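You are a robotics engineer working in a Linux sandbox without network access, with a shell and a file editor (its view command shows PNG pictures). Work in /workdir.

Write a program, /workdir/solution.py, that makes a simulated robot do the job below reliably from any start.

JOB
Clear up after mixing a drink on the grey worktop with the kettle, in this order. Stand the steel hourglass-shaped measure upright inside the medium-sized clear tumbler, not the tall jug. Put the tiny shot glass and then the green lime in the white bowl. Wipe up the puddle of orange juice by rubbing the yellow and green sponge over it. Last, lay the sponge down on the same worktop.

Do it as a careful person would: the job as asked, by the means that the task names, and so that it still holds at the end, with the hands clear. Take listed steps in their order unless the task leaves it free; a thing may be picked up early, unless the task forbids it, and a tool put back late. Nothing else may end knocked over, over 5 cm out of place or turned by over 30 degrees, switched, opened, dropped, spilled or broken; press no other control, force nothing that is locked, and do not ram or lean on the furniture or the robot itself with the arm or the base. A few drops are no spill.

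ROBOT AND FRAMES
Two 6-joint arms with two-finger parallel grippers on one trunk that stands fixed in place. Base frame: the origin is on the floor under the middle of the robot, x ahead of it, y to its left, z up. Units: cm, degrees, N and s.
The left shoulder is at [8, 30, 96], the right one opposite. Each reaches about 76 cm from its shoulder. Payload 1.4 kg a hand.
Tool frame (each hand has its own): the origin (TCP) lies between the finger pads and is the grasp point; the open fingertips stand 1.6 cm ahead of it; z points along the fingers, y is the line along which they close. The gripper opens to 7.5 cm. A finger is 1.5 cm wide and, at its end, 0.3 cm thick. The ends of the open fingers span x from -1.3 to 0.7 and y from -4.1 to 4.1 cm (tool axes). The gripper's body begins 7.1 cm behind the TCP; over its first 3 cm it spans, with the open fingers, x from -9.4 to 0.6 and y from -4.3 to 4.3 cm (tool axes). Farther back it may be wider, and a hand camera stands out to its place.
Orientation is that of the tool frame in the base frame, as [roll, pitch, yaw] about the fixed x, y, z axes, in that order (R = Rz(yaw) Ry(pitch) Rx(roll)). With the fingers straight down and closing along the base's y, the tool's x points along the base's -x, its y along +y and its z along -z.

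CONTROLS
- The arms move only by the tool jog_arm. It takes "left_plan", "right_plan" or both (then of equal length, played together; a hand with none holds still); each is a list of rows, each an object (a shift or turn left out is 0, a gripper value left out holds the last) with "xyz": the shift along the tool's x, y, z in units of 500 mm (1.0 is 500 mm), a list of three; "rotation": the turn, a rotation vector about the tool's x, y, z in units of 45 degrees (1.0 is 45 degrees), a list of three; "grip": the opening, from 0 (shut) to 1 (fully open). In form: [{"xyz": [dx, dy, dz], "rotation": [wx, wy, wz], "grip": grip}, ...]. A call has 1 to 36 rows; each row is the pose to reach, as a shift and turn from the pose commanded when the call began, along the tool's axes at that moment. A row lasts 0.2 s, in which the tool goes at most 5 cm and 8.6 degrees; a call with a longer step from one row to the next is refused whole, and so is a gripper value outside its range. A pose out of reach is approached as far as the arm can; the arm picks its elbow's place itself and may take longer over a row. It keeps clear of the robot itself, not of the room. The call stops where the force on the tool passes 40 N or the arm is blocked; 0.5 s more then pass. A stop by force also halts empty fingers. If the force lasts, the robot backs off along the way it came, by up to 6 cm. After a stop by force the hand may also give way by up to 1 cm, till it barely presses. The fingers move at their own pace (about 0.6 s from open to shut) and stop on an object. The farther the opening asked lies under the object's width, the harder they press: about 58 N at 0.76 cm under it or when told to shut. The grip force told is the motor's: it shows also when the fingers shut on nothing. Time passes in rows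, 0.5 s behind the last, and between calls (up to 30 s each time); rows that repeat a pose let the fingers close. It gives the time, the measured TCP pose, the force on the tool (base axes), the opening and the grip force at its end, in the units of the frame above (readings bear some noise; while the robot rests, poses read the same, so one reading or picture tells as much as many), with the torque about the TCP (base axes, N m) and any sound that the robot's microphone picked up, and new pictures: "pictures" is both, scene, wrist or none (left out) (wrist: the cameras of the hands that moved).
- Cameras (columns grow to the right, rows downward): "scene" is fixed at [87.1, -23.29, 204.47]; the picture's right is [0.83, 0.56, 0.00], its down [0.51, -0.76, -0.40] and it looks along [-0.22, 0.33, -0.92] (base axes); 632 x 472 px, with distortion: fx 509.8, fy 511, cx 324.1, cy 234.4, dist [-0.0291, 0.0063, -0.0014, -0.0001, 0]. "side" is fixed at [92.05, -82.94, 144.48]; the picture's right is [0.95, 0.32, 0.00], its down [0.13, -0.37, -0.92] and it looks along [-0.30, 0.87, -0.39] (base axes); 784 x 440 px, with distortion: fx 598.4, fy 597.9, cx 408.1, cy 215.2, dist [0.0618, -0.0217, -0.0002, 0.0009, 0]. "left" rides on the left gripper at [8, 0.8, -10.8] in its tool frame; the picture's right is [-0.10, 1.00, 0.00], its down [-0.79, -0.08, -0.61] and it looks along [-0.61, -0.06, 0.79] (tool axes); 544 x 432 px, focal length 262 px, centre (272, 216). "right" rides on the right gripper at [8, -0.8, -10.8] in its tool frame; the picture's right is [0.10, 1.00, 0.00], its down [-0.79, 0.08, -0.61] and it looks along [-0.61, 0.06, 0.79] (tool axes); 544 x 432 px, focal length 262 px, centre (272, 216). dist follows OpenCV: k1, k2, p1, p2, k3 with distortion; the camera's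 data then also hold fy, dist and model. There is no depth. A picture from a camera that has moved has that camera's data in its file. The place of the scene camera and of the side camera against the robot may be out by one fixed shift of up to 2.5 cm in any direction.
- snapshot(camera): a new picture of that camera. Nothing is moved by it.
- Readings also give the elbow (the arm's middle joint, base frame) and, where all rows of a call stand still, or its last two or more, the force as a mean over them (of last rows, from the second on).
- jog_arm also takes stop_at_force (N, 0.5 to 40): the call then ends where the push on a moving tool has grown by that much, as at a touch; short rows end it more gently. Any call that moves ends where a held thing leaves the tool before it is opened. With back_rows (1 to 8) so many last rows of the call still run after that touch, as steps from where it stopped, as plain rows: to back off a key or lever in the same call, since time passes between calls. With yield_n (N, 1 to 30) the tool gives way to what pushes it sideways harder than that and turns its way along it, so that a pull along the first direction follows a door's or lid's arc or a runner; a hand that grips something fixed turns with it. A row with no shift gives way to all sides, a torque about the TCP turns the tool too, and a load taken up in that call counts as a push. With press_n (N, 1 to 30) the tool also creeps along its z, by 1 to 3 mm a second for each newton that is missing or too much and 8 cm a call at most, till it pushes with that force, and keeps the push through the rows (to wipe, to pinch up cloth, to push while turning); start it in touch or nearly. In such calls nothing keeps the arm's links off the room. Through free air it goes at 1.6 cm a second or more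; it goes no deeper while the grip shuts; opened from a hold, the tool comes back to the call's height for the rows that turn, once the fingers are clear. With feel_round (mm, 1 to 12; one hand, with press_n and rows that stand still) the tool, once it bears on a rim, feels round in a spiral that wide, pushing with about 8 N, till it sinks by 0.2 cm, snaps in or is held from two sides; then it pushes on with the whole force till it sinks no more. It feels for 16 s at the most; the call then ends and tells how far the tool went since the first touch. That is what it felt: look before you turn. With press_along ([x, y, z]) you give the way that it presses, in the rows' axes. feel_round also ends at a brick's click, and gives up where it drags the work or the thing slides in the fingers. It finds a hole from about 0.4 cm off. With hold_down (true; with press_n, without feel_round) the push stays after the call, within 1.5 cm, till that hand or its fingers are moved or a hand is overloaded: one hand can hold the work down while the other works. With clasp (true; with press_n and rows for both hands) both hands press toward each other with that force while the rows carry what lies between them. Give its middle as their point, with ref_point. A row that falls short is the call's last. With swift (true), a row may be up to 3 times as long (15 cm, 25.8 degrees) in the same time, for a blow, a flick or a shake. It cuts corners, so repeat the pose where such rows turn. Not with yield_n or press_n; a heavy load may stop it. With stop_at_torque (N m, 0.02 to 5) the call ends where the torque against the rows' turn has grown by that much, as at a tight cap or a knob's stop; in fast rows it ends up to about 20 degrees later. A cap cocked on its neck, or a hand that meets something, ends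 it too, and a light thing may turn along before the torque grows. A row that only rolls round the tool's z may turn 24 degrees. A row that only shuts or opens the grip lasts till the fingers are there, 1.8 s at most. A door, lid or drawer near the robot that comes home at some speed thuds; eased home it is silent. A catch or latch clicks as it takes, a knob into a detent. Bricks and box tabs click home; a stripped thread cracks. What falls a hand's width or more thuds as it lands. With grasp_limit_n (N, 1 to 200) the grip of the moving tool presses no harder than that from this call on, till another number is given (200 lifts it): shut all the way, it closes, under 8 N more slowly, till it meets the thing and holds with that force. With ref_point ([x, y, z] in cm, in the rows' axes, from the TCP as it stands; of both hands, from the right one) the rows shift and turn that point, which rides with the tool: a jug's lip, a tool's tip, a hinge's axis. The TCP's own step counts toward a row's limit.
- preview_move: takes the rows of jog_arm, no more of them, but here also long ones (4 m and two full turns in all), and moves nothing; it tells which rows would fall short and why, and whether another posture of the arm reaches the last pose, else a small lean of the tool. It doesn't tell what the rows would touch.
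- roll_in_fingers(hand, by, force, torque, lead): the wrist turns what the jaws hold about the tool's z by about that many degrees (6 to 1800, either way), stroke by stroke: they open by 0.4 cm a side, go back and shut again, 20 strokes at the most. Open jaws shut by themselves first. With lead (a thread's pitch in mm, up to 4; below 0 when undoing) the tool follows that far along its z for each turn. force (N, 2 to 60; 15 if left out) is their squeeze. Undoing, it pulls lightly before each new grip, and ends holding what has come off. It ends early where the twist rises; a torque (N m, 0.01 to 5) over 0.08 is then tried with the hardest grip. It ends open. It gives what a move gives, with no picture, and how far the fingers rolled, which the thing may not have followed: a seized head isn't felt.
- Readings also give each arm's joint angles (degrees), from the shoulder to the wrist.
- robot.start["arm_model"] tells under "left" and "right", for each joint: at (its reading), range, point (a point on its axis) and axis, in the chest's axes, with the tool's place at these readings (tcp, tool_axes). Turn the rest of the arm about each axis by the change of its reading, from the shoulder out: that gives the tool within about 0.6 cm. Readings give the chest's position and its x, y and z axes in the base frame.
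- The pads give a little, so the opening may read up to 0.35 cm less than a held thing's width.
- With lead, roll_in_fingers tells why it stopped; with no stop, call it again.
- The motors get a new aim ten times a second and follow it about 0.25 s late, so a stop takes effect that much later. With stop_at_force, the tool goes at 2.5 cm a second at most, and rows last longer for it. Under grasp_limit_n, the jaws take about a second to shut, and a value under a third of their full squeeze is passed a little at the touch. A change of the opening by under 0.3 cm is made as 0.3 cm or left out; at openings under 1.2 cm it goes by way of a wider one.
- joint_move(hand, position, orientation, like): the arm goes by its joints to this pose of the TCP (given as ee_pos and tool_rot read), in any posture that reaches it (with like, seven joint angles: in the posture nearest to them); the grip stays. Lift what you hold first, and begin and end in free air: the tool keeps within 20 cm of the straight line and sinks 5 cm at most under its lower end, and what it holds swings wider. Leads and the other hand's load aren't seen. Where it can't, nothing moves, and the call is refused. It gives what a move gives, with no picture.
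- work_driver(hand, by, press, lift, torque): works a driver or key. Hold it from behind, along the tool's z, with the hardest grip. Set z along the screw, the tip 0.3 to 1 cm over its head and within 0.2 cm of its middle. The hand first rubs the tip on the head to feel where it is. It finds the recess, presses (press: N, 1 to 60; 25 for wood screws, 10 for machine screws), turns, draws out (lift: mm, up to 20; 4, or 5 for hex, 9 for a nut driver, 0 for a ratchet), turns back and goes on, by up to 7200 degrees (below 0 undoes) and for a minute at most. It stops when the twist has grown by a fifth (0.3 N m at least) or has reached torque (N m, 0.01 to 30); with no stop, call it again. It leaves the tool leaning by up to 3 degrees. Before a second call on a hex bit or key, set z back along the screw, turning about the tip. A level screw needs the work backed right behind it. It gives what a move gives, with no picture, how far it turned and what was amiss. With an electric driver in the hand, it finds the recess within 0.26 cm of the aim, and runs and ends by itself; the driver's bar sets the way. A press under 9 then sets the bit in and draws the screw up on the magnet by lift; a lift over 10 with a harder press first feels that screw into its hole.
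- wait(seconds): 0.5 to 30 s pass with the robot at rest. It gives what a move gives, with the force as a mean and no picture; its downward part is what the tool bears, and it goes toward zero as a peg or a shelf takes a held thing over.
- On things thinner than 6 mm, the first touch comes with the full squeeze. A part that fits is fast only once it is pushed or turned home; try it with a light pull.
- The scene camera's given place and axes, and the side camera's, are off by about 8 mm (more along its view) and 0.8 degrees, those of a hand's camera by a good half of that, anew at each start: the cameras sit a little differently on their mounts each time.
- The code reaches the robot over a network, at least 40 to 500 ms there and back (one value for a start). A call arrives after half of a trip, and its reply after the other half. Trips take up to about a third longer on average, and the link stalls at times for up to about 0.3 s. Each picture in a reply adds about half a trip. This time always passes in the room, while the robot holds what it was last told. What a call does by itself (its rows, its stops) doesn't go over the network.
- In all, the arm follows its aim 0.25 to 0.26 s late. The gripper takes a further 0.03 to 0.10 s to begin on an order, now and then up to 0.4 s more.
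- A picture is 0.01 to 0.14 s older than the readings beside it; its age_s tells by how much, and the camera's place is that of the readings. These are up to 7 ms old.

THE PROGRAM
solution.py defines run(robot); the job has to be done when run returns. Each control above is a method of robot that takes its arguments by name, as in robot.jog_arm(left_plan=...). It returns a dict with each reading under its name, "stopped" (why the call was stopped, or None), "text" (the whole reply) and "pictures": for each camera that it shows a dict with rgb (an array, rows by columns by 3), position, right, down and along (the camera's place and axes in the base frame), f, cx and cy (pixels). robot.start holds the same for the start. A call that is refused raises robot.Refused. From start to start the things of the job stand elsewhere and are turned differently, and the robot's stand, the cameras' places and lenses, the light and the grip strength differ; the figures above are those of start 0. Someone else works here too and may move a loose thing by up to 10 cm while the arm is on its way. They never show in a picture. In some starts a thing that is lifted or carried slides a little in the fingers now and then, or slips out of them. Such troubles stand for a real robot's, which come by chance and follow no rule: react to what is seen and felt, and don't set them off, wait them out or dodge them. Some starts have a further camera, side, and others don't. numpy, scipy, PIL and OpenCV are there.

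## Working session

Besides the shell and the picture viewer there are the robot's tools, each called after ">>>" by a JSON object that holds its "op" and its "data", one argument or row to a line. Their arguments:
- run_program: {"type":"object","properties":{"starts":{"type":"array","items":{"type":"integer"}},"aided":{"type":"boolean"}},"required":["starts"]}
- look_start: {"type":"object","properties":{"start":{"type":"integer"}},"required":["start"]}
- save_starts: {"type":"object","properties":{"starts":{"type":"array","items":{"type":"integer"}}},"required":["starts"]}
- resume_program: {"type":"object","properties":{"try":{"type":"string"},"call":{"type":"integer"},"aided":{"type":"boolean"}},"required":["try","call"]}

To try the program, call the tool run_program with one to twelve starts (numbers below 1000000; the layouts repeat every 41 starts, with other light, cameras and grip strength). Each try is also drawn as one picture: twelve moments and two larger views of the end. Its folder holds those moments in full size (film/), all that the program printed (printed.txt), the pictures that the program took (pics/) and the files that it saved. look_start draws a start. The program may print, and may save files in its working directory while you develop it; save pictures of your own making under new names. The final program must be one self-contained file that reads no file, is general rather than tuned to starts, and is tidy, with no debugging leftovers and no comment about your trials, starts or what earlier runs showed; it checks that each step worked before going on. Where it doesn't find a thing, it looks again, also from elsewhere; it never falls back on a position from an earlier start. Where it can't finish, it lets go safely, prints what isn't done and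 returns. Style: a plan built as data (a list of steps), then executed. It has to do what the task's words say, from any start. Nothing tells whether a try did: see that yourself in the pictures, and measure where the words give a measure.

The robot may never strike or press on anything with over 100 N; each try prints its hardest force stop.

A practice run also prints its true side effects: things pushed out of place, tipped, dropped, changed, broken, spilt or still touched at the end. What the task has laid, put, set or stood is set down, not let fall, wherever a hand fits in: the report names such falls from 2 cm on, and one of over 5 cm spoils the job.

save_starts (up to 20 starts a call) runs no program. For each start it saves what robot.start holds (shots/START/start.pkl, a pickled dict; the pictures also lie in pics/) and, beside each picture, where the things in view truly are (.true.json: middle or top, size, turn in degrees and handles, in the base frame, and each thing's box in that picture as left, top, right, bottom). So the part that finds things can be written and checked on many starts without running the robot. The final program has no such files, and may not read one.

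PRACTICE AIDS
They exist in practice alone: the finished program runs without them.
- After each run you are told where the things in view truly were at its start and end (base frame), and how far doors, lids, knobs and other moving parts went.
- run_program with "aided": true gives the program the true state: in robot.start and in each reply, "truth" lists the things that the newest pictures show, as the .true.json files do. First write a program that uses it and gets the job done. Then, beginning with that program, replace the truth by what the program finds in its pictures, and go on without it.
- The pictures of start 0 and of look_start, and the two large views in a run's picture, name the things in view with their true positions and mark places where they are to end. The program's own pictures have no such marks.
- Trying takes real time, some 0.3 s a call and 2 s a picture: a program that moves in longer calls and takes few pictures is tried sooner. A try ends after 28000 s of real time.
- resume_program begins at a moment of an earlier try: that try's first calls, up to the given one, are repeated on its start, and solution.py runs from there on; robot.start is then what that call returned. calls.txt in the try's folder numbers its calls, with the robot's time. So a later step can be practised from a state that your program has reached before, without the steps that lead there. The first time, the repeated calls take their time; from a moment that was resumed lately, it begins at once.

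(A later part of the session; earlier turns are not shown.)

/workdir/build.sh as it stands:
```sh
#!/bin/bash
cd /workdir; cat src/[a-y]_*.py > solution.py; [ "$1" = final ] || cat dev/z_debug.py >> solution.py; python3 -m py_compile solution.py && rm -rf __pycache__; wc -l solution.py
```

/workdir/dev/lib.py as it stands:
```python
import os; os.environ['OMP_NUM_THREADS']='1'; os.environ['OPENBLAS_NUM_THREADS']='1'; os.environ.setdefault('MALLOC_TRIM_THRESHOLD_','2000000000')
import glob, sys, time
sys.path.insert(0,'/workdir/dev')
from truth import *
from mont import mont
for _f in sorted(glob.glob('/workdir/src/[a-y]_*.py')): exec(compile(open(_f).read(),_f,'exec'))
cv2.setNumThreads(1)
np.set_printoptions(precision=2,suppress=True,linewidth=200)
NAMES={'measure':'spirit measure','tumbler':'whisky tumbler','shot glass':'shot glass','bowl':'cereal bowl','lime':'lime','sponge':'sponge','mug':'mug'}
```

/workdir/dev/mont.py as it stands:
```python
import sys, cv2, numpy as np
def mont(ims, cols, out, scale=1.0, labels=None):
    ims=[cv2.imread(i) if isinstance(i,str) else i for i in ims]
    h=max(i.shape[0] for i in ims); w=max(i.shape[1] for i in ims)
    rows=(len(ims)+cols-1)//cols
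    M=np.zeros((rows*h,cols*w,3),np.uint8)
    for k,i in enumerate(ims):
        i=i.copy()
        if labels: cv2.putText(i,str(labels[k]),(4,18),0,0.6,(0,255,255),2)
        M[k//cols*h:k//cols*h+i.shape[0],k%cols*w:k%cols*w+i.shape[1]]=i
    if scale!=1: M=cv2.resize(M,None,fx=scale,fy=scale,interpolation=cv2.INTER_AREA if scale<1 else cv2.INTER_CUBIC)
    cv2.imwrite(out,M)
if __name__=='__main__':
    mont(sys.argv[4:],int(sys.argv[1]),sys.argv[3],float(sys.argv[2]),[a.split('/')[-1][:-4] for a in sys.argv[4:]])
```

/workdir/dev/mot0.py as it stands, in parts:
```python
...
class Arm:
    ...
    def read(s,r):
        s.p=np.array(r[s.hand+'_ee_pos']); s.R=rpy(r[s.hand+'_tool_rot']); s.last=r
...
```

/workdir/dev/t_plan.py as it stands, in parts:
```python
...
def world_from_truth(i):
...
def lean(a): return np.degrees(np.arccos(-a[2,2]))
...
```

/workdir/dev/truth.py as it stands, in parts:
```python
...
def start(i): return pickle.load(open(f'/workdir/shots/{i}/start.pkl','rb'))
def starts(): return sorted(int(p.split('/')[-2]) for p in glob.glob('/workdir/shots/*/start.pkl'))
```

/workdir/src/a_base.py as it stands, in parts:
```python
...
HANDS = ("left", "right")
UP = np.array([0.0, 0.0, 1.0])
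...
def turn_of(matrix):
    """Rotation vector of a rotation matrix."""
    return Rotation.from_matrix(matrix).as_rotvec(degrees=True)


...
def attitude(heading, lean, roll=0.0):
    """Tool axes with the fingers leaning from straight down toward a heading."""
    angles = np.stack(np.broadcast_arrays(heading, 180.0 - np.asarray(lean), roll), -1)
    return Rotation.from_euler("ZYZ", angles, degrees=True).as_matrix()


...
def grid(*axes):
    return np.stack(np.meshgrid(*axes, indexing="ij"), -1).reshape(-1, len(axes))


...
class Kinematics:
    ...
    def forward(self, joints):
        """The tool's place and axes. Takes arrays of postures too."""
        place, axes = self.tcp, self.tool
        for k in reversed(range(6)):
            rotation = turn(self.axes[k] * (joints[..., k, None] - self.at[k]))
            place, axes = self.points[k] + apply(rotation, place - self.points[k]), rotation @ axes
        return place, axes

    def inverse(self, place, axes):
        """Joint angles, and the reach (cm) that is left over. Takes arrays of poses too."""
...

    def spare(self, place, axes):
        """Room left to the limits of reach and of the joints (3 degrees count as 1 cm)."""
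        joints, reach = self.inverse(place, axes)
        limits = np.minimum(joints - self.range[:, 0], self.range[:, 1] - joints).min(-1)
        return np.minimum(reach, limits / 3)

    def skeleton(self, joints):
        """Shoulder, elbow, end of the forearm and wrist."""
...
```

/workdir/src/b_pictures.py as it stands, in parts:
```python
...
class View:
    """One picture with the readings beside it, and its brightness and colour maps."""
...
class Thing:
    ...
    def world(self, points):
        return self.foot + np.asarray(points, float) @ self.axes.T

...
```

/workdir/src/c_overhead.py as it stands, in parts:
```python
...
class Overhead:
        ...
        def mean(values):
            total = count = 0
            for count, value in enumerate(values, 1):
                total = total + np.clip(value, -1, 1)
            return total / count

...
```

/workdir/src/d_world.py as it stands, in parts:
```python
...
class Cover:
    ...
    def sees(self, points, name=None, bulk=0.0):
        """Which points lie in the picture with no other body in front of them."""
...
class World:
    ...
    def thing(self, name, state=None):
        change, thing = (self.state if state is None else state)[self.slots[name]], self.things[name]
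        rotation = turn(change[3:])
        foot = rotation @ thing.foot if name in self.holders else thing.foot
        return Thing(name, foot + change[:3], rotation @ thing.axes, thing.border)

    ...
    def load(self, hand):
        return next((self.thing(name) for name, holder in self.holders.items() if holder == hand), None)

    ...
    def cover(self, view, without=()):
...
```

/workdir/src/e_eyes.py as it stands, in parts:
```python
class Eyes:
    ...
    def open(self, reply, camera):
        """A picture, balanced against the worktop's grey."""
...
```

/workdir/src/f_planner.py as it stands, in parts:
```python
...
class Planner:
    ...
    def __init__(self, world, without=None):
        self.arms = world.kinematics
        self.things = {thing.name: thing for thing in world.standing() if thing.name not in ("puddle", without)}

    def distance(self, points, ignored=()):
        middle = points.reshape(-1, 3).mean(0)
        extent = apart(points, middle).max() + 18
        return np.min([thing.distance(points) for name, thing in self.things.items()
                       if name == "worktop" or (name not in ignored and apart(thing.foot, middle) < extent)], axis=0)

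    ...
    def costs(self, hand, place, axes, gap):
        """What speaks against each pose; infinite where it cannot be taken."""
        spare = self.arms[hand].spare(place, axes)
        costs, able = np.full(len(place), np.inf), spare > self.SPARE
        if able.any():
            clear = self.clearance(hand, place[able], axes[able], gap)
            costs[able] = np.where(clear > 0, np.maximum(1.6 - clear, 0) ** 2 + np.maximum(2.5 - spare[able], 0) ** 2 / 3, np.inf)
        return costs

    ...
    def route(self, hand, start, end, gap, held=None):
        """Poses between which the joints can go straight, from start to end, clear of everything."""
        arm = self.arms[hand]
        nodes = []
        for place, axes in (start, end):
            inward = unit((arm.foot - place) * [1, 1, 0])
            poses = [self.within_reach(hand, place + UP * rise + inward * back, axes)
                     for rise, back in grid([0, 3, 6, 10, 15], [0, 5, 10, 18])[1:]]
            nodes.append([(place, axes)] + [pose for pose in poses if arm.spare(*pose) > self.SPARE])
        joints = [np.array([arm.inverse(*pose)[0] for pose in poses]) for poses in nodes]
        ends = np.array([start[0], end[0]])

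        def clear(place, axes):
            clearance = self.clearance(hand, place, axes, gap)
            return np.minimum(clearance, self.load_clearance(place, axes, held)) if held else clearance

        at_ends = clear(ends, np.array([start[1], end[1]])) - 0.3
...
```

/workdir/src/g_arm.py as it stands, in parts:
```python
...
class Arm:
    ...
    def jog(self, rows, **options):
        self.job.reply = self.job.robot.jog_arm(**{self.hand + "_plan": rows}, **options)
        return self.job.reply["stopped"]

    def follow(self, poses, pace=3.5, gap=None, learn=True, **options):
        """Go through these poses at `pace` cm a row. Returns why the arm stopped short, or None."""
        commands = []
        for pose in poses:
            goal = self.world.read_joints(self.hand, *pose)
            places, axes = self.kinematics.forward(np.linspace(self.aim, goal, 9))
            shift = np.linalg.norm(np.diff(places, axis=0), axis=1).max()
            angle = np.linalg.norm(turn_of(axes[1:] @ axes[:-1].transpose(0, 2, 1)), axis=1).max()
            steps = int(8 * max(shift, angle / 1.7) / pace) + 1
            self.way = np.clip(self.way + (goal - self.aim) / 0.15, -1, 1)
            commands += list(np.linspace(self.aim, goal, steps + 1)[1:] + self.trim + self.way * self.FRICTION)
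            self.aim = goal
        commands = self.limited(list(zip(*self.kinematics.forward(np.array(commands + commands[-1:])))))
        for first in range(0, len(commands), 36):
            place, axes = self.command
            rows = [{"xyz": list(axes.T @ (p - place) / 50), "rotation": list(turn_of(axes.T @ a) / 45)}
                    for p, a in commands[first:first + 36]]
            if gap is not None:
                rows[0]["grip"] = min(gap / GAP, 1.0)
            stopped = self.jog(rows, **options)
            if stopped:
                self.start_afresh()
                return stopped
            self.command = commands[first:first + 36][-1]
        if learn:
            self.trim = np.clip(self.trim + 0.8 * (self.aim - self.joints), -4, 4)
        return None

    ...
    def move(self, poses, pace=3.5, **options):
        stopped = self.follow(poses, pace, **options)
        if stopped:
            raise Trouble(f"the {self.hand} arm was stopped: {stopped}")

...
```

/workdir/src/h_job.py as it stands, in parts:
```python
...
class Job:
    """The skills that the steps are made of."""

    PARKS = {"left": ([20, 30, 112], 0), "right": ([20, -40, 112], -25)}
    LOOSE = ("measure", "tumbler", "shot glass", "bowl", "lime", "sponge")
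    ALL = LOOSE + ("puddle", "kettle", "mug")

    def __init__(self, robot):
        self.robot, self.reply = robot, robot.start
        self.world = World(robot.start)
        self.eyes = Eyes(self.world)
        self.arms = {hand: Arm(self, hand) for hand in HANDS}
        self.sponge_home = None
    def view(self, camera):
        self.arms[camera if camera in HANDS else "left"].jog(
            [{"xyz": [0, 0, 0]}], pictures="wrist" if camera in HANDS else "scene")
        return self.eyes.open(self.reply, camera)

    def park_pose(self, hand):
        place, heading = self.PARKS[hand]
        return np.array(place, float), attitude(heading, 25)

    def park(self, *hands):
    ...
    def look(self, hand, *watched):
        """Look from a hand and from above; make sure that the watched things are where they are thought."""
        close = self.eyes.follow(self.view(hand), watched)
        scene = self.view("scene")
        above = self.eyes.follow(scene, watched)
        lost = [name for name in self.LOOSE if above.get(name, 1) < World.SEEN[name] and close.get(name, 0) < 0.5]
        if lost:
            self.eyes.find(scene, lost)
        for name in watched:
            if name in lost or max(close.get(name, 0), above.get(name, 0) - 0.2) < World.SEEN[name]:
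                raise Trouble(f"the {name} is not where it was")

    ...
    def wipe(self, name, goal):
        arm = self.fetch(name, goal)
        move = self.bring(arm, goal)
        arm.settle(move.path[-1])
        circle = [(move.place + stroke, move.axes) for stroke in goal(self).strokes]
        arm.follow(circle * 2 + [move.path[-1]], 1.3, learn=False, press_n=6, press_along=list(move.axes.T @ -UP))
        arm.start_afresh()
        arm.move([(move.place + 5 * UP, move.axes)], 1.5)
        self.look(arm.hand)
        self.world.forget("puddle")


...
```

>>> {"op": "run_program", "data": {
  "starts": [12]
}}

```text
start 12: the program ran to its end; ended at 65 s after 27 calls; force stops 0; side effects: sponge was laid on the spill, not wiped over it; picture: runs/005_start12/film.png
truly, at the start (base frame, cm): spirit measure middle [46.4, 18.1, 95.4], turned -50.0 degrees; tumbler top [55.7, 19.3, 92.5], turned -94.0 degrees; shot glass middle [62.0, 2.4, 94.0], turned -82.0 degrees; cereal bowl middle [57.9, -14.5, 94.4], turned 79.0 degrees; lime middle [41.3, 8.2, 93.4]; sponge middle [42.8, -21.7, 93.2]; left wet bar worktop top [65.8, 8.1, 91.0], turned -90.0 degrees; mug middle [48.0, 33.0, 95.7], turned -160.0 degrees; whisky tumbler middle [55.7, 19.3, 95.4], turned -94.0 degrees; kettle switch middle [61.3, 25.3, 94.8], turned to 0.0 degrees (shut 0.0, open 14.0); top wet bar drawer middle [59.5, 13.8, 78.7], slid to 0.0 (shut 0.0, open 47.5); kettle base middle [71.0, 30.8, 92.1], turned -90.0 degrees; kettle middle [71.0, 27.7, 102.4], turned -90.0 degrees; second wet bar drawer middle [59.5, 13.8, 64.1], slid to 0.0 (shut 0.0, open 47.5)
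truly, at the end (base frame, cm): spirit measure middle [46.4, 18.1, 95.4], turned -50.0 degrees; tumbler top [55.7, 19.3, 92.5], turned -94.0 degrees; shot glass middle [62.0, 2.4, 94.0], turned -82.0 degrees; cereal bowl middle [57.9, -14.5, 94.4], turned 79.0 degrees; lime middle [41.3, 8.2, 93.4]; sponge middle [43.3, -21.9, 92.6]; left wet bar worktop top [65.8, 8.1, 91.0], turned -90.0 degrees; mug middle [48.0, 33.0, 95.7], turned -160.0 degrees; whisky tumbler middle [55.7, 19.3, 95.4], turned -94.0 degrees; kettle switch middle [61.3, 25.3, 94.8], turned to 0.0 degrees (shut 0.0, open 14.0); top wet bar drawer middle [59.5, 13.8, 78.7], slid to 0.0 (shut 0.0, open 47.5)
truly, parts that move: kettle switch turns from 0 (shut) to 14 (open) degrees: 0 at the start, 0 to 0 on the way, 0 at the end; top wet bar drawer slides from 0 (shut) to 475 (open) mm: 0 at the start, 0 to 0 on the way, 0 at the end; second wet bar drawer slides from 0 (shut) to 475 (open) mm: 0 at the start, 0 to 0 on the way, 0 at the end; kettle lid turns from 0 (shut) to 82 (open) degrees: -0 at the start, -0 to -0 on the way, -0 at the end
TROUBLE the fingers did not close on the measure
```

```bash
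cd /workdir/runs/005_start12; cat log.txt; cat calls.txt | cut -c1-150 | tail -8; python3 ../../dev/mont.py 4 0.8 ../../v/m.png ov/*.jpg
```

```text
  1 t2 l to [20.0 30.0 112.0] L15 err [63.3 -2.7 -37.0] mm [-0.0 10.3 0.1] F [0.9 -0.4 2.2] gap 7.51 
  2 t6 r to [20.0 -40.0 112.0] L22 err [54.3 20.4 -19.5] mm [2.4 2.2 7.7] F [1.1 -0.2 0.4] gap 7.48 
  #1 scene FIND ['measure', 'tumbler', 'shot glass', 'bowl', 'lime', 'sponge', 'puddle', 'kettle', 'mug'] -> pud[47.4 -4.3 91.0] lim[42.9 9.5 91.0] spo[44.8 -20.3 91.0] bow[59.2 -13.1 91.0] ket[72.5 32.2 91.0] mug[50.7 34.8 91.0] tum[56.9 20.4 91.0] sho[63.2 3.8 91.0] mea[47.8 19.3 91.0] 
  4 t13 l to [33.7 14.0 111.0] L24 err [37.0 18.1 -44.7] mm [0.4 10.6 -0.1] F [-2.5 0.8 -1.2] gap 7.51 
  #2 left pud71 lim70 spo39 bow83 wor77 mea82 tum64 sho51  J[-0.2 0.8 0.3 0.1 1.0 -2.6] P[0.0 0.0 -0.0 0.0 0.1 -0.1]
  6 t18 l to [37.3 1.9 111.0] L28 err [32.1 5.7 -49.5] mm [0.8 8.5 0.7] F [0.3 0.3 1.5] gap 7.51 
  #3 left pud69 lim62 spo42 bow79 wor79 mea55 tum88 sho62  J[-0.3 0.4 0.3 0.8 0.2 -3.7] P[-0.0 0.1 0.1 -0.1 0.2 -0.3]
  8 t25 l to [20.0 30.0 112.0] L13 err [32.5 2.8 -46.9] mm [2.3 12.7 0.8] F [3.2 -2.9 3.2] gap 7.51 
  9 t29 r to [32.0 -11.4 111.0] L35 err [2.7 4.7 4.4] mm [2.9 3.2 5.7] F [-2.2 -1.4 -3.3] gap 7.48 
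  #4 right pud65 lim71 spo60 bow76 wor48 mea52 tum61 sho47  J[-2.0 2.6 0.2 6.9 -1.8 -1.3] P[0.2 -0.1 0.1 -0.0 0.6 0.2]
 11 t34 r to [34.3 1.0 111.0] L33 err [-3.4 3.1 9.4] mm [2.2 2.7 3.0] F [-0.9 -2.9 -2.4] gap 7.48 
  #5 right pud66 lim70 bow78 wor76 mea58 tum87 sho78  J[-3.1 2.2 0.3 7.8 -2.7 -2.7] P[0.1 -0.2 0.1 -0.0 0.2 0.3]
 13 t42 r to [20.0 -40.0 112.0] L18 err [18.1 21.7 -28.1] mm [1.0 7.3 4.0] F [2.6 0.1 1.9] gap 7.48 
== take measure 
 14 t44 l to [43.2 17.9 105.1] L12 err [-206.5 118.6 19.0] mm [5.2 27.5 12.2] F [1.4 0.7 1.5] gap 6.41 
  #6 left pud74 lim72 bow84 tum76  J[1.2 -0.4 1.1 1.0 0.1 -3.0] P[0.0 0.1 0.0 -0.3 -0.2 0.2]
  #7 scene pud73 lim76 spo74 bow83 wor81 tum91 sho79 mea82 
 17 t49 l to [44.3 17.6 101.9] L15 err [-185.6 109.6 -21.6] mm [4.3 24.7 12.2] F [2.8 0.3 2.3] gap 6.41 
 18 t51 l to [44.3 17.6 101.9] L15 err [-185.5 110.3 -21.4] mm [4.4 24.6 12.2] F [1.2 -0.5 1.4] gap 6.41 
 19 t52 l to [44.3 17.6 101.9] L15 err [-185.6 110.3 -21.4] mm [4.4 24.6 12.2] F [2.1 -0.4 1.6] gap 6.41 
 20 t53 l to [44.3 17.6 101.9] L15 err [-185.6 110.3 -21.5] mm [4.4 24.6 12.2] F [3.1 0.0 1.9] gap 6.41 
  #8 left pud73 lim71 bow90  J[1.1 -0.3 0.8 1.0 0.0 -3.1] P[-0.0 0.0 0.1 -0.2 -0.1 -0.0]
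  #9 scene pud73 lim76 spo74 bow82 wor82 tum91 sho80 mea83 
 23 t58 l to [45.3 17.4 98.8] L15 err [-205.0 114.5 -23.2] mm [5.1 24.8 12.6] F [2.6 0.9 2.4] gap 6.41 
 24 t60 l to [45.3 17.4 98.8] L15 err [-205.0 114.6 -23.2] mm [5.1 24.8 12.6] F [1.7 -1.1 1.2] gap 6.41 
 25 t61 l to [45.3 17.4 98.8] L15 err [-205.1 114.6 -23.2] mm [5.1 24.8 12.6] F [2.6 0.6 0.4] gap 6.41 
 26 t62 l to [45.3 17.4 98.8] L15 err [-205.1 114.8 -23.2] mm [5.1 24.8 12.6] F [1.5 0.0 1.0] gap 6.41 
 27 grip 35 {'grip': 0.0} gaps 0.0 7.48 0.0 0.2 
!! TROUBLE the fingers did not close on the measure
20 53.2 s jog_arm
21 54.3 s jog_arm
22 56.0 s jog_arm
23 58.2 s jog_arm
24 59.5 s jog_arm
25 60.9 s jog_arm
26 62.1 s jog_arm
27 65.3 s jog_arm
```

View /workdir/v/m.png

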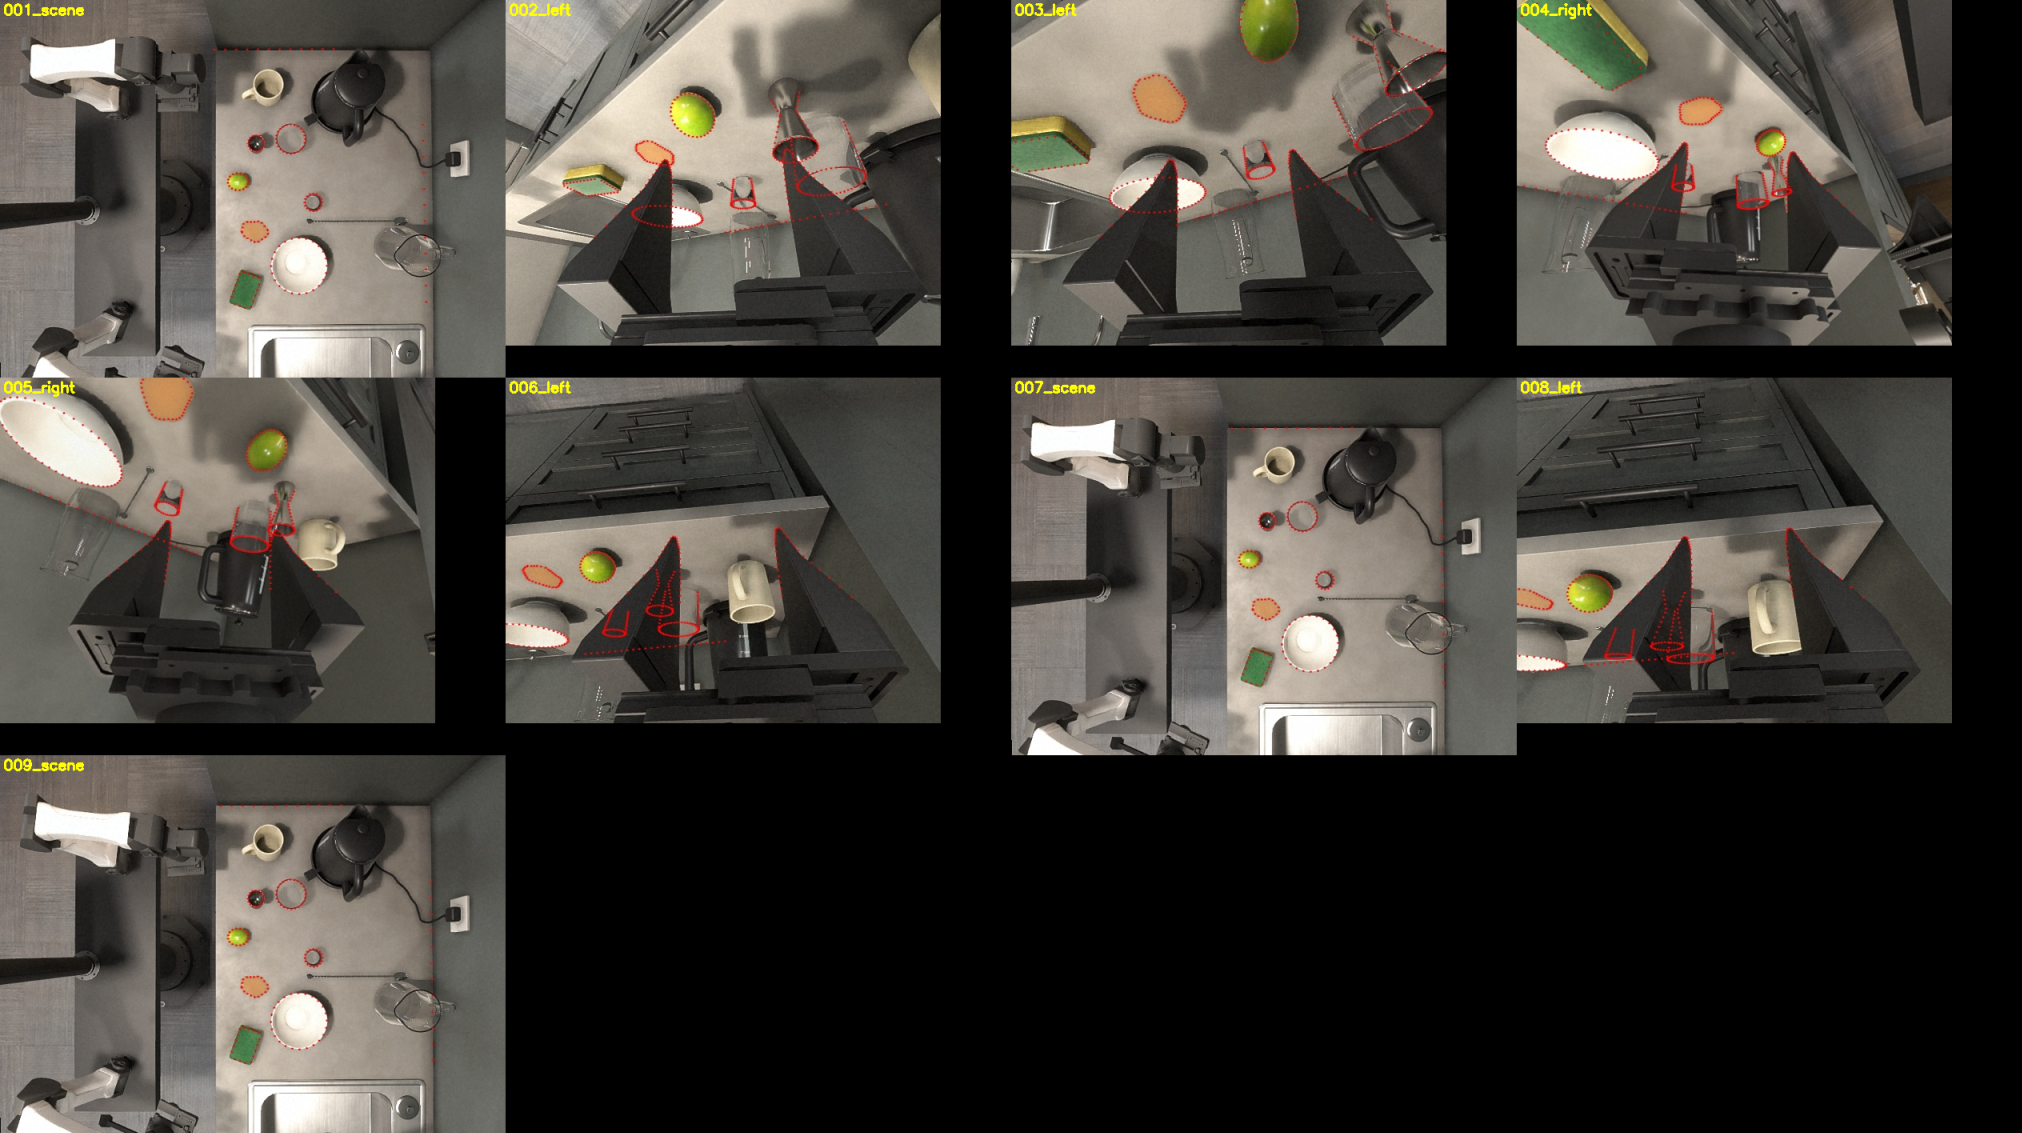

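```bash
cd /workdir/runs/005_start12; python3 - <<'E'
import pickle
st,R=pickle.load(open('rec.pkl','rb'))
for k in (0,1,3,13,16):
    n,a,r=R[k]; pl=a.get('left_plan') or a.get('right_plan'); print(k,len(pl),pl[-1]); print(r['text'][:900]); print()
print(st['text'][:600])
E
```

```text
0 11 {'xyz': [np.float64(0.21769418861083673), np.float64(-0.0003958860735546393), np.float64(-0.44531077102215655)], 'rotation': [np.float64(0.013510194789717385), np.float64(-0.5409938319757737), np.float64(-0.020527504651412922)]}
time: 2.5
left_ee_pos: [26.33, 29.73, 108.3]
left_tool_rot: [-180.0, 14.7, -179.9]
left_force: [0.9, -0.4, 2.2]
left_moment: [0.02, -0.03, -0.02]
left_finger_gap: 7.51
left_grasp_force: 0.1
left_joint angles: [0.8, -13.6, 0.0, 91.5, 87.4, 90.3, 0.9]
left_elbow: [1.8, 30.09, 121.7]
left hand out of reach, approached as far as the arm can: row 8 (row 8: joint 4 at its end (1 is at the shoulder); short by 1.9 cm and 2.0 degrees)
right_ee_pos: [30.45, -24.36, 89.57]
right_tool_rot: [179.5, 1.9, 179.3]
right_force: [1.2, -0.3, -0.1]
right_moment: [0.14, -0.24, -0.03]
right_finger_gap: 7.48
right_grasp_force: 0.1
right_joint angles: [10.9, 6.1, 0.0, 117.4, 54.5, 89.9, 11.5]
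right_elbow: [10.71, -29.1, 122.31]
left joints allow a turn about the tool's z of: [80.0, -80.0]
chest position: [0.0, -0.01, 96.0]
chest axes: [[1.0, 0.0, 0.0], [0.0, 1.0, 0.0], [0.0, 0.0, 1.0]]

1 13 {'xyz': [np.float64(0.1959130466834599), np.float64(-0.30719936864532715), np.float64(-0.4564529724140263)], 'rotation': [np.float64(0.13046613199272789), np.float64(-0.5028210256602982), np.float64(0.5254663511819457)]}
time: 5.7
left_ee_pos: [26.32, 29.72, 108.3]
left_tool_rot: [-180.0, 14.6, 180.0]
left_force: [1.8, -0.1, 2.1]
left_moment: [0.0, -0.04, -0.04]
left_finger_gap: 7.51
left_grasp_force: 0.1
left_joint angles: [0.8, -13.6, 0.0, 91.5, 87.4, 90.3, 0.9]
left_elbow: [1.8, 30.09, 121.7]
right_ee_pos: [25.44, -37.96, 110.05]
right_tool_rot: [178.4, 22.1, 162.1]
right_force: [1.1, -0.2, 0.4]
right_moment: [-0.19, -0.34, 0.02]
right_finger_gap: 7.48
right_grasp_force: 0.1
right_joint angles: [-24.2, -16.9, 0.0, 90.4, 84.7, 86.0, -5.8]
right_elbow: [0.79, -27.69, 121.3]
right hand out of reach, approached as far as the arm can: row 11 (row 11: joint 4 at its end (1 is at the shoulder); short by 2.9 cm and 5.0 degrees)
right joints allow a turn about the tool's z of: [70.0, -90.0]
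chest position: [0.0, -0.01, 96.0]
chest axes: [[1.0, 0.0, 0.0], [0.0, 1.0, 0.0], [0.0, 0.0, 1.0]]

3 11 {'xyz': [np.float64(-0.22082480625024606), np.float64(-0.2916971972216706), np.float64(0.09546635790625263)], 'rotation': [np.float64(0.31956863941851943), np.float64(-0.18132201773499715), np.float64(0.6039636158911197)]}
time: 12.6
left_ee_pos: [37.44, 15.85, 106.53]
left_tool_rot: [-174.6, 23.6, 152.6]
left_force: [-2.5, 0.8, -1.2]
left_mean force: [-2.86, 1.23, -2.01]
left_moment: [0.03, 0.01, 0.04]
left_finger_gap: 7.51
left_grasp_force: 0.2
left_joint angles: [21.2, 7.0, 0.0, 78.2, 71.9, 82.2, -5.8]
left_elbow: [10.91, 28.1, 122.21]
right_ee_pos: [25.44, -37.94, 110.03]
right_tool_rot: [178.4, 22.1, 162.1]
right_force: [0.5, -1.0, -0.4]
right_mean force: [0.86, -1.24, 0.96]
right_moment: [-0.21, -0.34, 0.03]
right_finger_gap: 7.48
right_grasp_force: 0.1
right_joint angles: [-24.1, -16.9, 0.0, 90.4, 84.7, 86.0, -5.8]
right_elbow: [0.79, -27.69, 121.3]
left joints allow a turn about the tool's z of: [110.0, -130.0]
chest position: [0.0, -0.01, 96.0]
chest axes: [[1.0, 0.0, 0.0], [0.0, 1.0, 0.0], [0.0, 0.0, 1.0]]

13 12 {'xyz': [np.float64(-0.4049866263417239), np.float64(-0.2895309737604624), np.float64(0.2481924610857805)], 'rotation': [np.float64(0.20953030047622068), np.float64(-0.3984684659020678), np.float64(0.18551219871803112)]}
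time: 43.9
left_ee_pos: [23.63, 29.67, 107.48]
left_tool_rot: [178.6, 14.3, -176.1]
left_force: [1.4, 0.7, 1.5]
left_moment: [0.01, 0.02, -0.03]
left_finger_gap: 6.41
left_grasp_force: 0.1
left_joint angles: [2.3, -19.2, 0.0, 97.3, 87.9, 92.9, 6.0]
left_elbow: [-0.69, 30.3, 120.91]
left hand out of reach, approached as far as the arm can: row 1 (row 1: joint 4 at its end (1 is at the shoulder); short by 1.5 cm and 2.0 degrees)
right_ee_pos: [24.46, -38.32, 110.67]
right_tool_rot: [-176.1, 28.4, 159.7]
right_force: [2.2, 1.1, 2.1]
right_moment: [-0.01, 0.06, 0.05]
right_finger_gap: 7.48
right_grasp_force: 0.0
right_joint angles: [-21.2, -23.6, 0.0, 94.5, 80.6, 93.5, -0.9]
right_elbow: [-2.02, -26.89, 120.21]
left joints allow a turn about the tool's z of: [50.0, -50.0]
chest position: [0.0, -0.01, 96.0]
chest axes: [[1.0, 0.0, 0.0], [0.0, 1.0, 0.0], [0.0, 0.0, 1.0]]

16 5 {'xyz': [np.float64(-0.014806192329620375), np.float64(-0.02579413064295082), np.float64(0.153028920939017)], 'rotation': [np.float64(0.0027947261327908733), np.float64(-0.05300336740312987), np.float64(0.003938184125532435)]}
time: 49.3
left_ee_pos: [26.58, 28.61, 100.18]
left_tool_rot: [179.1, 16.5, -176.4]
left_force: [2.8, 0.3, 2.3]
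left_moment: [-0.02, 0.06, -0.08]
left_finger_gap: 6.41
left_grasp_force: 0.0
left_joint angles: [4.8, -19.7, 0.0, 115.2, 68.3, 93.2, 8.1]
left_elbow: [-0.9, 30.6, 120.91]
right_ee_pos: [24.45, -38.33, 110.65]
right_tool_rot: [-176.1, 28.4, 159.7]
right_force: [1.7, 0.0, 2.2]
right_moment: [0.05, 0.07, 0.05]
right_finger_gap: 7.48
right_grasp_force: 0.2
right_joint angles: [-21.3, -23.6, 0.0, 94.6, 80.5, 93.5, -0.8]
right_elbow: [-2.02, -26.89, 120.21]
left joints allow a turn about the tool's z of: [140.0, -120.0]
chest position: [0.0, -0.01, 96.0]
chest axes: [[1.0, 0.0, 0.0], [0.0, 1.0, 0.0], [0.0, 0.0, 1.0]]

time: 0.0
left_ee_pos: [30.68, 30.01, 89.65]
left_tool_rot: [179.6, 0.3, 179.5]
left_force: [-0.9, -0.5, 0.3]
left_moment: [0.0, -0.05, -0.01]
left_finger_gap: 7.51
left_grasp_force: 0.1
left_joint angles: [0.3, 6.9, 0.0, 116.5, 56.2, 90.4, -0.2]
left_elbow: [11.21, 29.99, 122.21]
right_ee_pos: [30.45, -24.33, 89.53]
right_tool_rot: [179.5, 1.9, 179.4]
right_force: [-0.8, -0.4, 2.6]
right_moment: [0.17, -0.15, -0.02]
right_finger_gap: 7.48
right_grasp_force: 0.1
right_joint angles: [10.9, 6.1, 0.0, 117.5, 54.4, 89.9, 11.5]
right_elbow: [10.71, -29.1, 122.19]
chest position: [0.0, -0.01, 96.0]
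```

```bash
cd /workdir/dev; export MALLOC_TRIM_THRESHOLD_=2000000000 MALLOC_MMAP_THRESHOLD_=2000000000; cat > t_park.py <<'E'
from t_plan import *
Js=[]
for i in starts()[::2]+[29,33]:
    J=world_from_truth(i); Js.append((J,View(start(i),'scene')))
for name,q in dict(a=(0,-20,85,65),b=(25,-20,85,65),c=(45,-20,85,65),d=(0,-40,110,60),e=(25,-40,110,60),f=(45,-40,110,60),g=(25,-50,120,60),h=(25,-30,105,65),i=(0,-60,130,55),j=(25,-60,130,55)).items():
    hid=[]
    for J,v in Js:
        W=J.world; r=dict(v.reply)
        for h in HANDS:
            K=W.kinematics[h]; p,R=K.forward(np.array([-q[0],q[1],q[2],q[3],90,0.]))
            r[h+'_ee_pos']=p; r[h+'_tool_rot']=Rotation.from_matrix(R).as_euler('xyz',degrees=True)
        v.reply=r
        C=W.cover(v,tuple(W.things))
        cells=W.thing('worktop').world(grid(np.arange(0,12,2),np.arange(-70,-12,2),[0,8]))
        hid.append(1-C.sees(cells).mean())
    print(name,q,p,'lean',round(lean(R)),'hidden mean %.3f max %.3f'%(np.mean(hid),np.max(hid)),K.skeleton(np.array([-q[0],q[1],q[2],q[3],90,0.]))[1])
E
python3 t_park.py
```

```text
a (0, -20, 85, 65) [ 34.2  -30.01 117.77] lean 50 hidden mean 0.021 max 0.181 [ -1.05 -30.01 120.8 ]
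b (25, -20, 85, 65) [ 31.56 -41.93 117.77] lean 50 hidden mean 0.001 max 0.006 [ -0.39 -27.04 120.8 ]
c (45, -20, 85, 65) [ 25.94 -49.96 117.77] lean 50 hidden mean 0.000 max 0.000 [  1.01 -25.04 120.8 ]
d (0, -40, 110, 60) [ 27.56 -30.01 111.42] lean 50 hidden mean 0.000 max 0.000 [ -8.99 -30.01 116.21]
e (25, -40, 110, 60) [ 25.54 -39.13 111.42] lean 50 hidden mean 0.000 max 0.000 [ -7.59 -23.68 116.21]
f (45, -40, 110, 60) [ 21.24 -45.27 111.42] lean 50 hidden mean 0.000 max 0.000 [ -4.61 -19.42 116.21]
g (25, -50, 120, 60) [ 22.59 -37.75 108.16] lean 50 hidden mean 0.000 max 0.000 [-10.54 -22.31 112.96]
h (25, -30, 105, 65) [ 26.82 -39.72 109.76] lean 40 hidden mean 0.000 max 0.003 [ -4.17 -25.28 118.85]
i (0, -60, 130, 55) [ 23.24 -30.01 105.83] lean 55 hidden mean 0.000 max 0.000 [-14.89 -30.01 109.19]
j (25, -60, 130, 55) [ 21.63 -37.3  105.83] lean 55 hidden mean 0.000 max 0.000 [-12.93 -21.19 109.19]
```

```bash
cd /workdir/src; python3 - <<'E'
p='a_base.py'; s=open(p).read()
s=s.replace('''    def spare(self, place, axes):
        """Room left to the limits of reach and of the joints (3 degrees count as 1 cm)."""
        joints, reach = self.inverse(place, axes)
        limits = np.minimum(joints - self.range[:, 0], self.range[:, 1] - joints).min(-1)
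        return np.minimum(reach, limits / 3)
''','''    def spare(self, place, axes, errors):
        """Room left to the limits of reach and of the joints (4 degrees count as 1 cm)."""
        joints, reach = self.inverse(place, axes)
        low, high = self.range[:, 0] + np.maximum(errors, 0), self.range[:, 1] + np.minimum(errors, 0)
        return np.minimum(reach, np.minimum(joints - low, high - joints).min(-1) / 4)
''')
open(p,'w').write(s)
p='f_planner.py'; s=open(p).read()
s=s.replace("self.arms[hand].spare(","self.spare(hand, ").replace("arm.spare(*pose)","self.spare(hand, *pose)")
s=s.replace('''        self.arms = world.kinematics
''','''        self.arms = world.kinematics
        self.errors = {hand: world.state[world.slots[hand, "joints"]] for hand in HANDS}
''')
s=s.replace('''    def distance(self, points, ignored''','''    def spare(self, hand, place, axes):
        return self.arms[hand].spare(place, axes, self.errors[hand])

    def distance(self, points, ignored''')
open(p,'w').write(s)
p='g_arm.py'; s=open(p).read()
s=s.replace('''        return self.job.reply["stopped"]
''','''        return self.job.reply["stopped"] or ("out of reach" if "out of reach" in self.job.reply["text"] else None)
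''')
s=s.replace('''"xyz": list(axes.T @ (p - place) / 50), "rotation": list(turn_of(axes.T @ a) / 45)''','''"xyz": (axes.T @ (p - place) / 50).tolist(), "rotation": (turn_of(axes.T @ a) / 45).tolist()''')
open(p,'w').write(s)
p='h_job.py'; s=open(p).read()
s=s.replace('''    PARKS = {"left": ([20, 30, 112], 0), "right": ([20, -40, 112], -25)}
''','''    PARKED = np.array([0, -38, 108, 62, 90, 0.0])
''').replace('''        place, heading = self.PARKS[hand]
        return np.array(place, float), attitude(heading, 25)
''','''        return self.world.kinematics[hand].forward(self.PARKED)
''')
s=s.replace('''        close = self.eyes.follow(self.view(hand), watched)
        scene = self.view("scene")
''','''        self.arms[hand].jog([{"xyz": [0, 0, 0]}], pictures="both")
        close = self.eyes.follow(self.eyes.open(self.reply, hand), watched)
        scene = self.eyes.open(self.reply, "scene")
''')
s=s.replace("press_along=list(move.axes.T @ -UP)","press_along=(move.axes.T @ -UP).tolist()")
open(p,'w').write(s)
E
cd ..; ./build.sh
```

```text
1551 solution.py
```

>>> {"op": "run_program", "data": {
  "starts": [12]
}}

```text
start 12: the program ran to its end; ended at 222 s after 102 calls; force stops 0; side effects: sponge was laid on the spill, not wiped over it; picture: runs/006_start12/film.png
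truly, at the start (base frame, cm): spirit measure middle [46.4, 18.1, 95.4], turned -50.0 degrees; tumbler top [55.7, 19.3, 92.5], turned -94.0 degrees; shot glass middle [62.0, 2.4, 94.0], turned -82.0 degrees; cereal bowl middle [57.9, -14.5, 94.4], turned 79.0 degrees; lime middle [41.3, 8.2, 93.4]; sponge middle [42.8, -21.7, 93.2]; left wet bar worktop top [65.8, 8.1, 91.0], turned -90.0 degrees; mug middle [48.0, 33.0, 95.7], turned -160.0 degrees; whisky tumbler middle [55.7, 19.3, 95.4], turned -94.0 degrees; kettle switch middle [61.3, 25.3, 94.8], turned to 0.0 degrees (shut 0.0, open 14.0); top wet bar drawer middle [59.5, 13.8, 78.7], slid to 0.0 (shut 0.0, open 47.5); kettle base middle [71.0, 30.8, 92.1], turned -90.0 degrees; kettle middle [71.0, 27.7, 102.4], turned -90.0 degrees; second wet bar drawer middle [59.5, 13.8, 64.1], slid to 0.0 (shut 0.0, open 47.5)
truly, at the end (base frame, cm): spirit measure middle [54.9, 19.7, 96.9], turned -48.0 degrees; tumbler top [55.7, 19.3, 92.5], turned -94.0 degrees; shot glass middle [60.0, -14.6, 95.0], turned -99.0 degrees; cereal bowl middle [57.9, -14.5, 94.4], turned 79.0 degrees; lime middle [55.2, -14.2, 94.9]; sponge middle [43.3, -22.0, 92.6]; left wet bar worktop top [65.8, 8.1, 91.0], turned -90.0 degrees; mug middle [48.0, 33.0, 95.7], turned -160.0 degrees; whisky tumbler middle [55.7, 19.3, 95.4], turned -94.0 degrees; kettle switch middle [61.3, 25.3, 94.8], turned to 0.0 degrees (shut 0.0, open 14.0); bar spoon middle [75.0, -3.0, 91.4], turned 0.0 degrees; kettle lid middle [71.1, 30.5, 112.5], turned to -0.0 degrees (shut 0.0, open 82.0); water jug middle [87.4, -10.0, 101.5], turned 0.0 degrees; kettle middle [71.0, 27.7, 102.4], turned -90.0 degrees
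truly, parts that move: kettle switch turns from 0 (shut) to 14 (open) degrees: 0 at the start, 0 to 0 on the way, 0 at the end; top wet bar drawer slides from 0 (shut) to 475 (open) mm: 0 at the start, 0 to 0 on the way, 0 at the end; second wet bar drawer slides from 0 (shut) to 475 (open) mm: 0 at the start, 0 to 0 on the way, 0 at the end; kettle lid turns from 0 (shut) to 82 (open) degrees: -0 at the start, -0 to -0 on the way, -0 at the end
TROUBLE the sponge is not where it was
```

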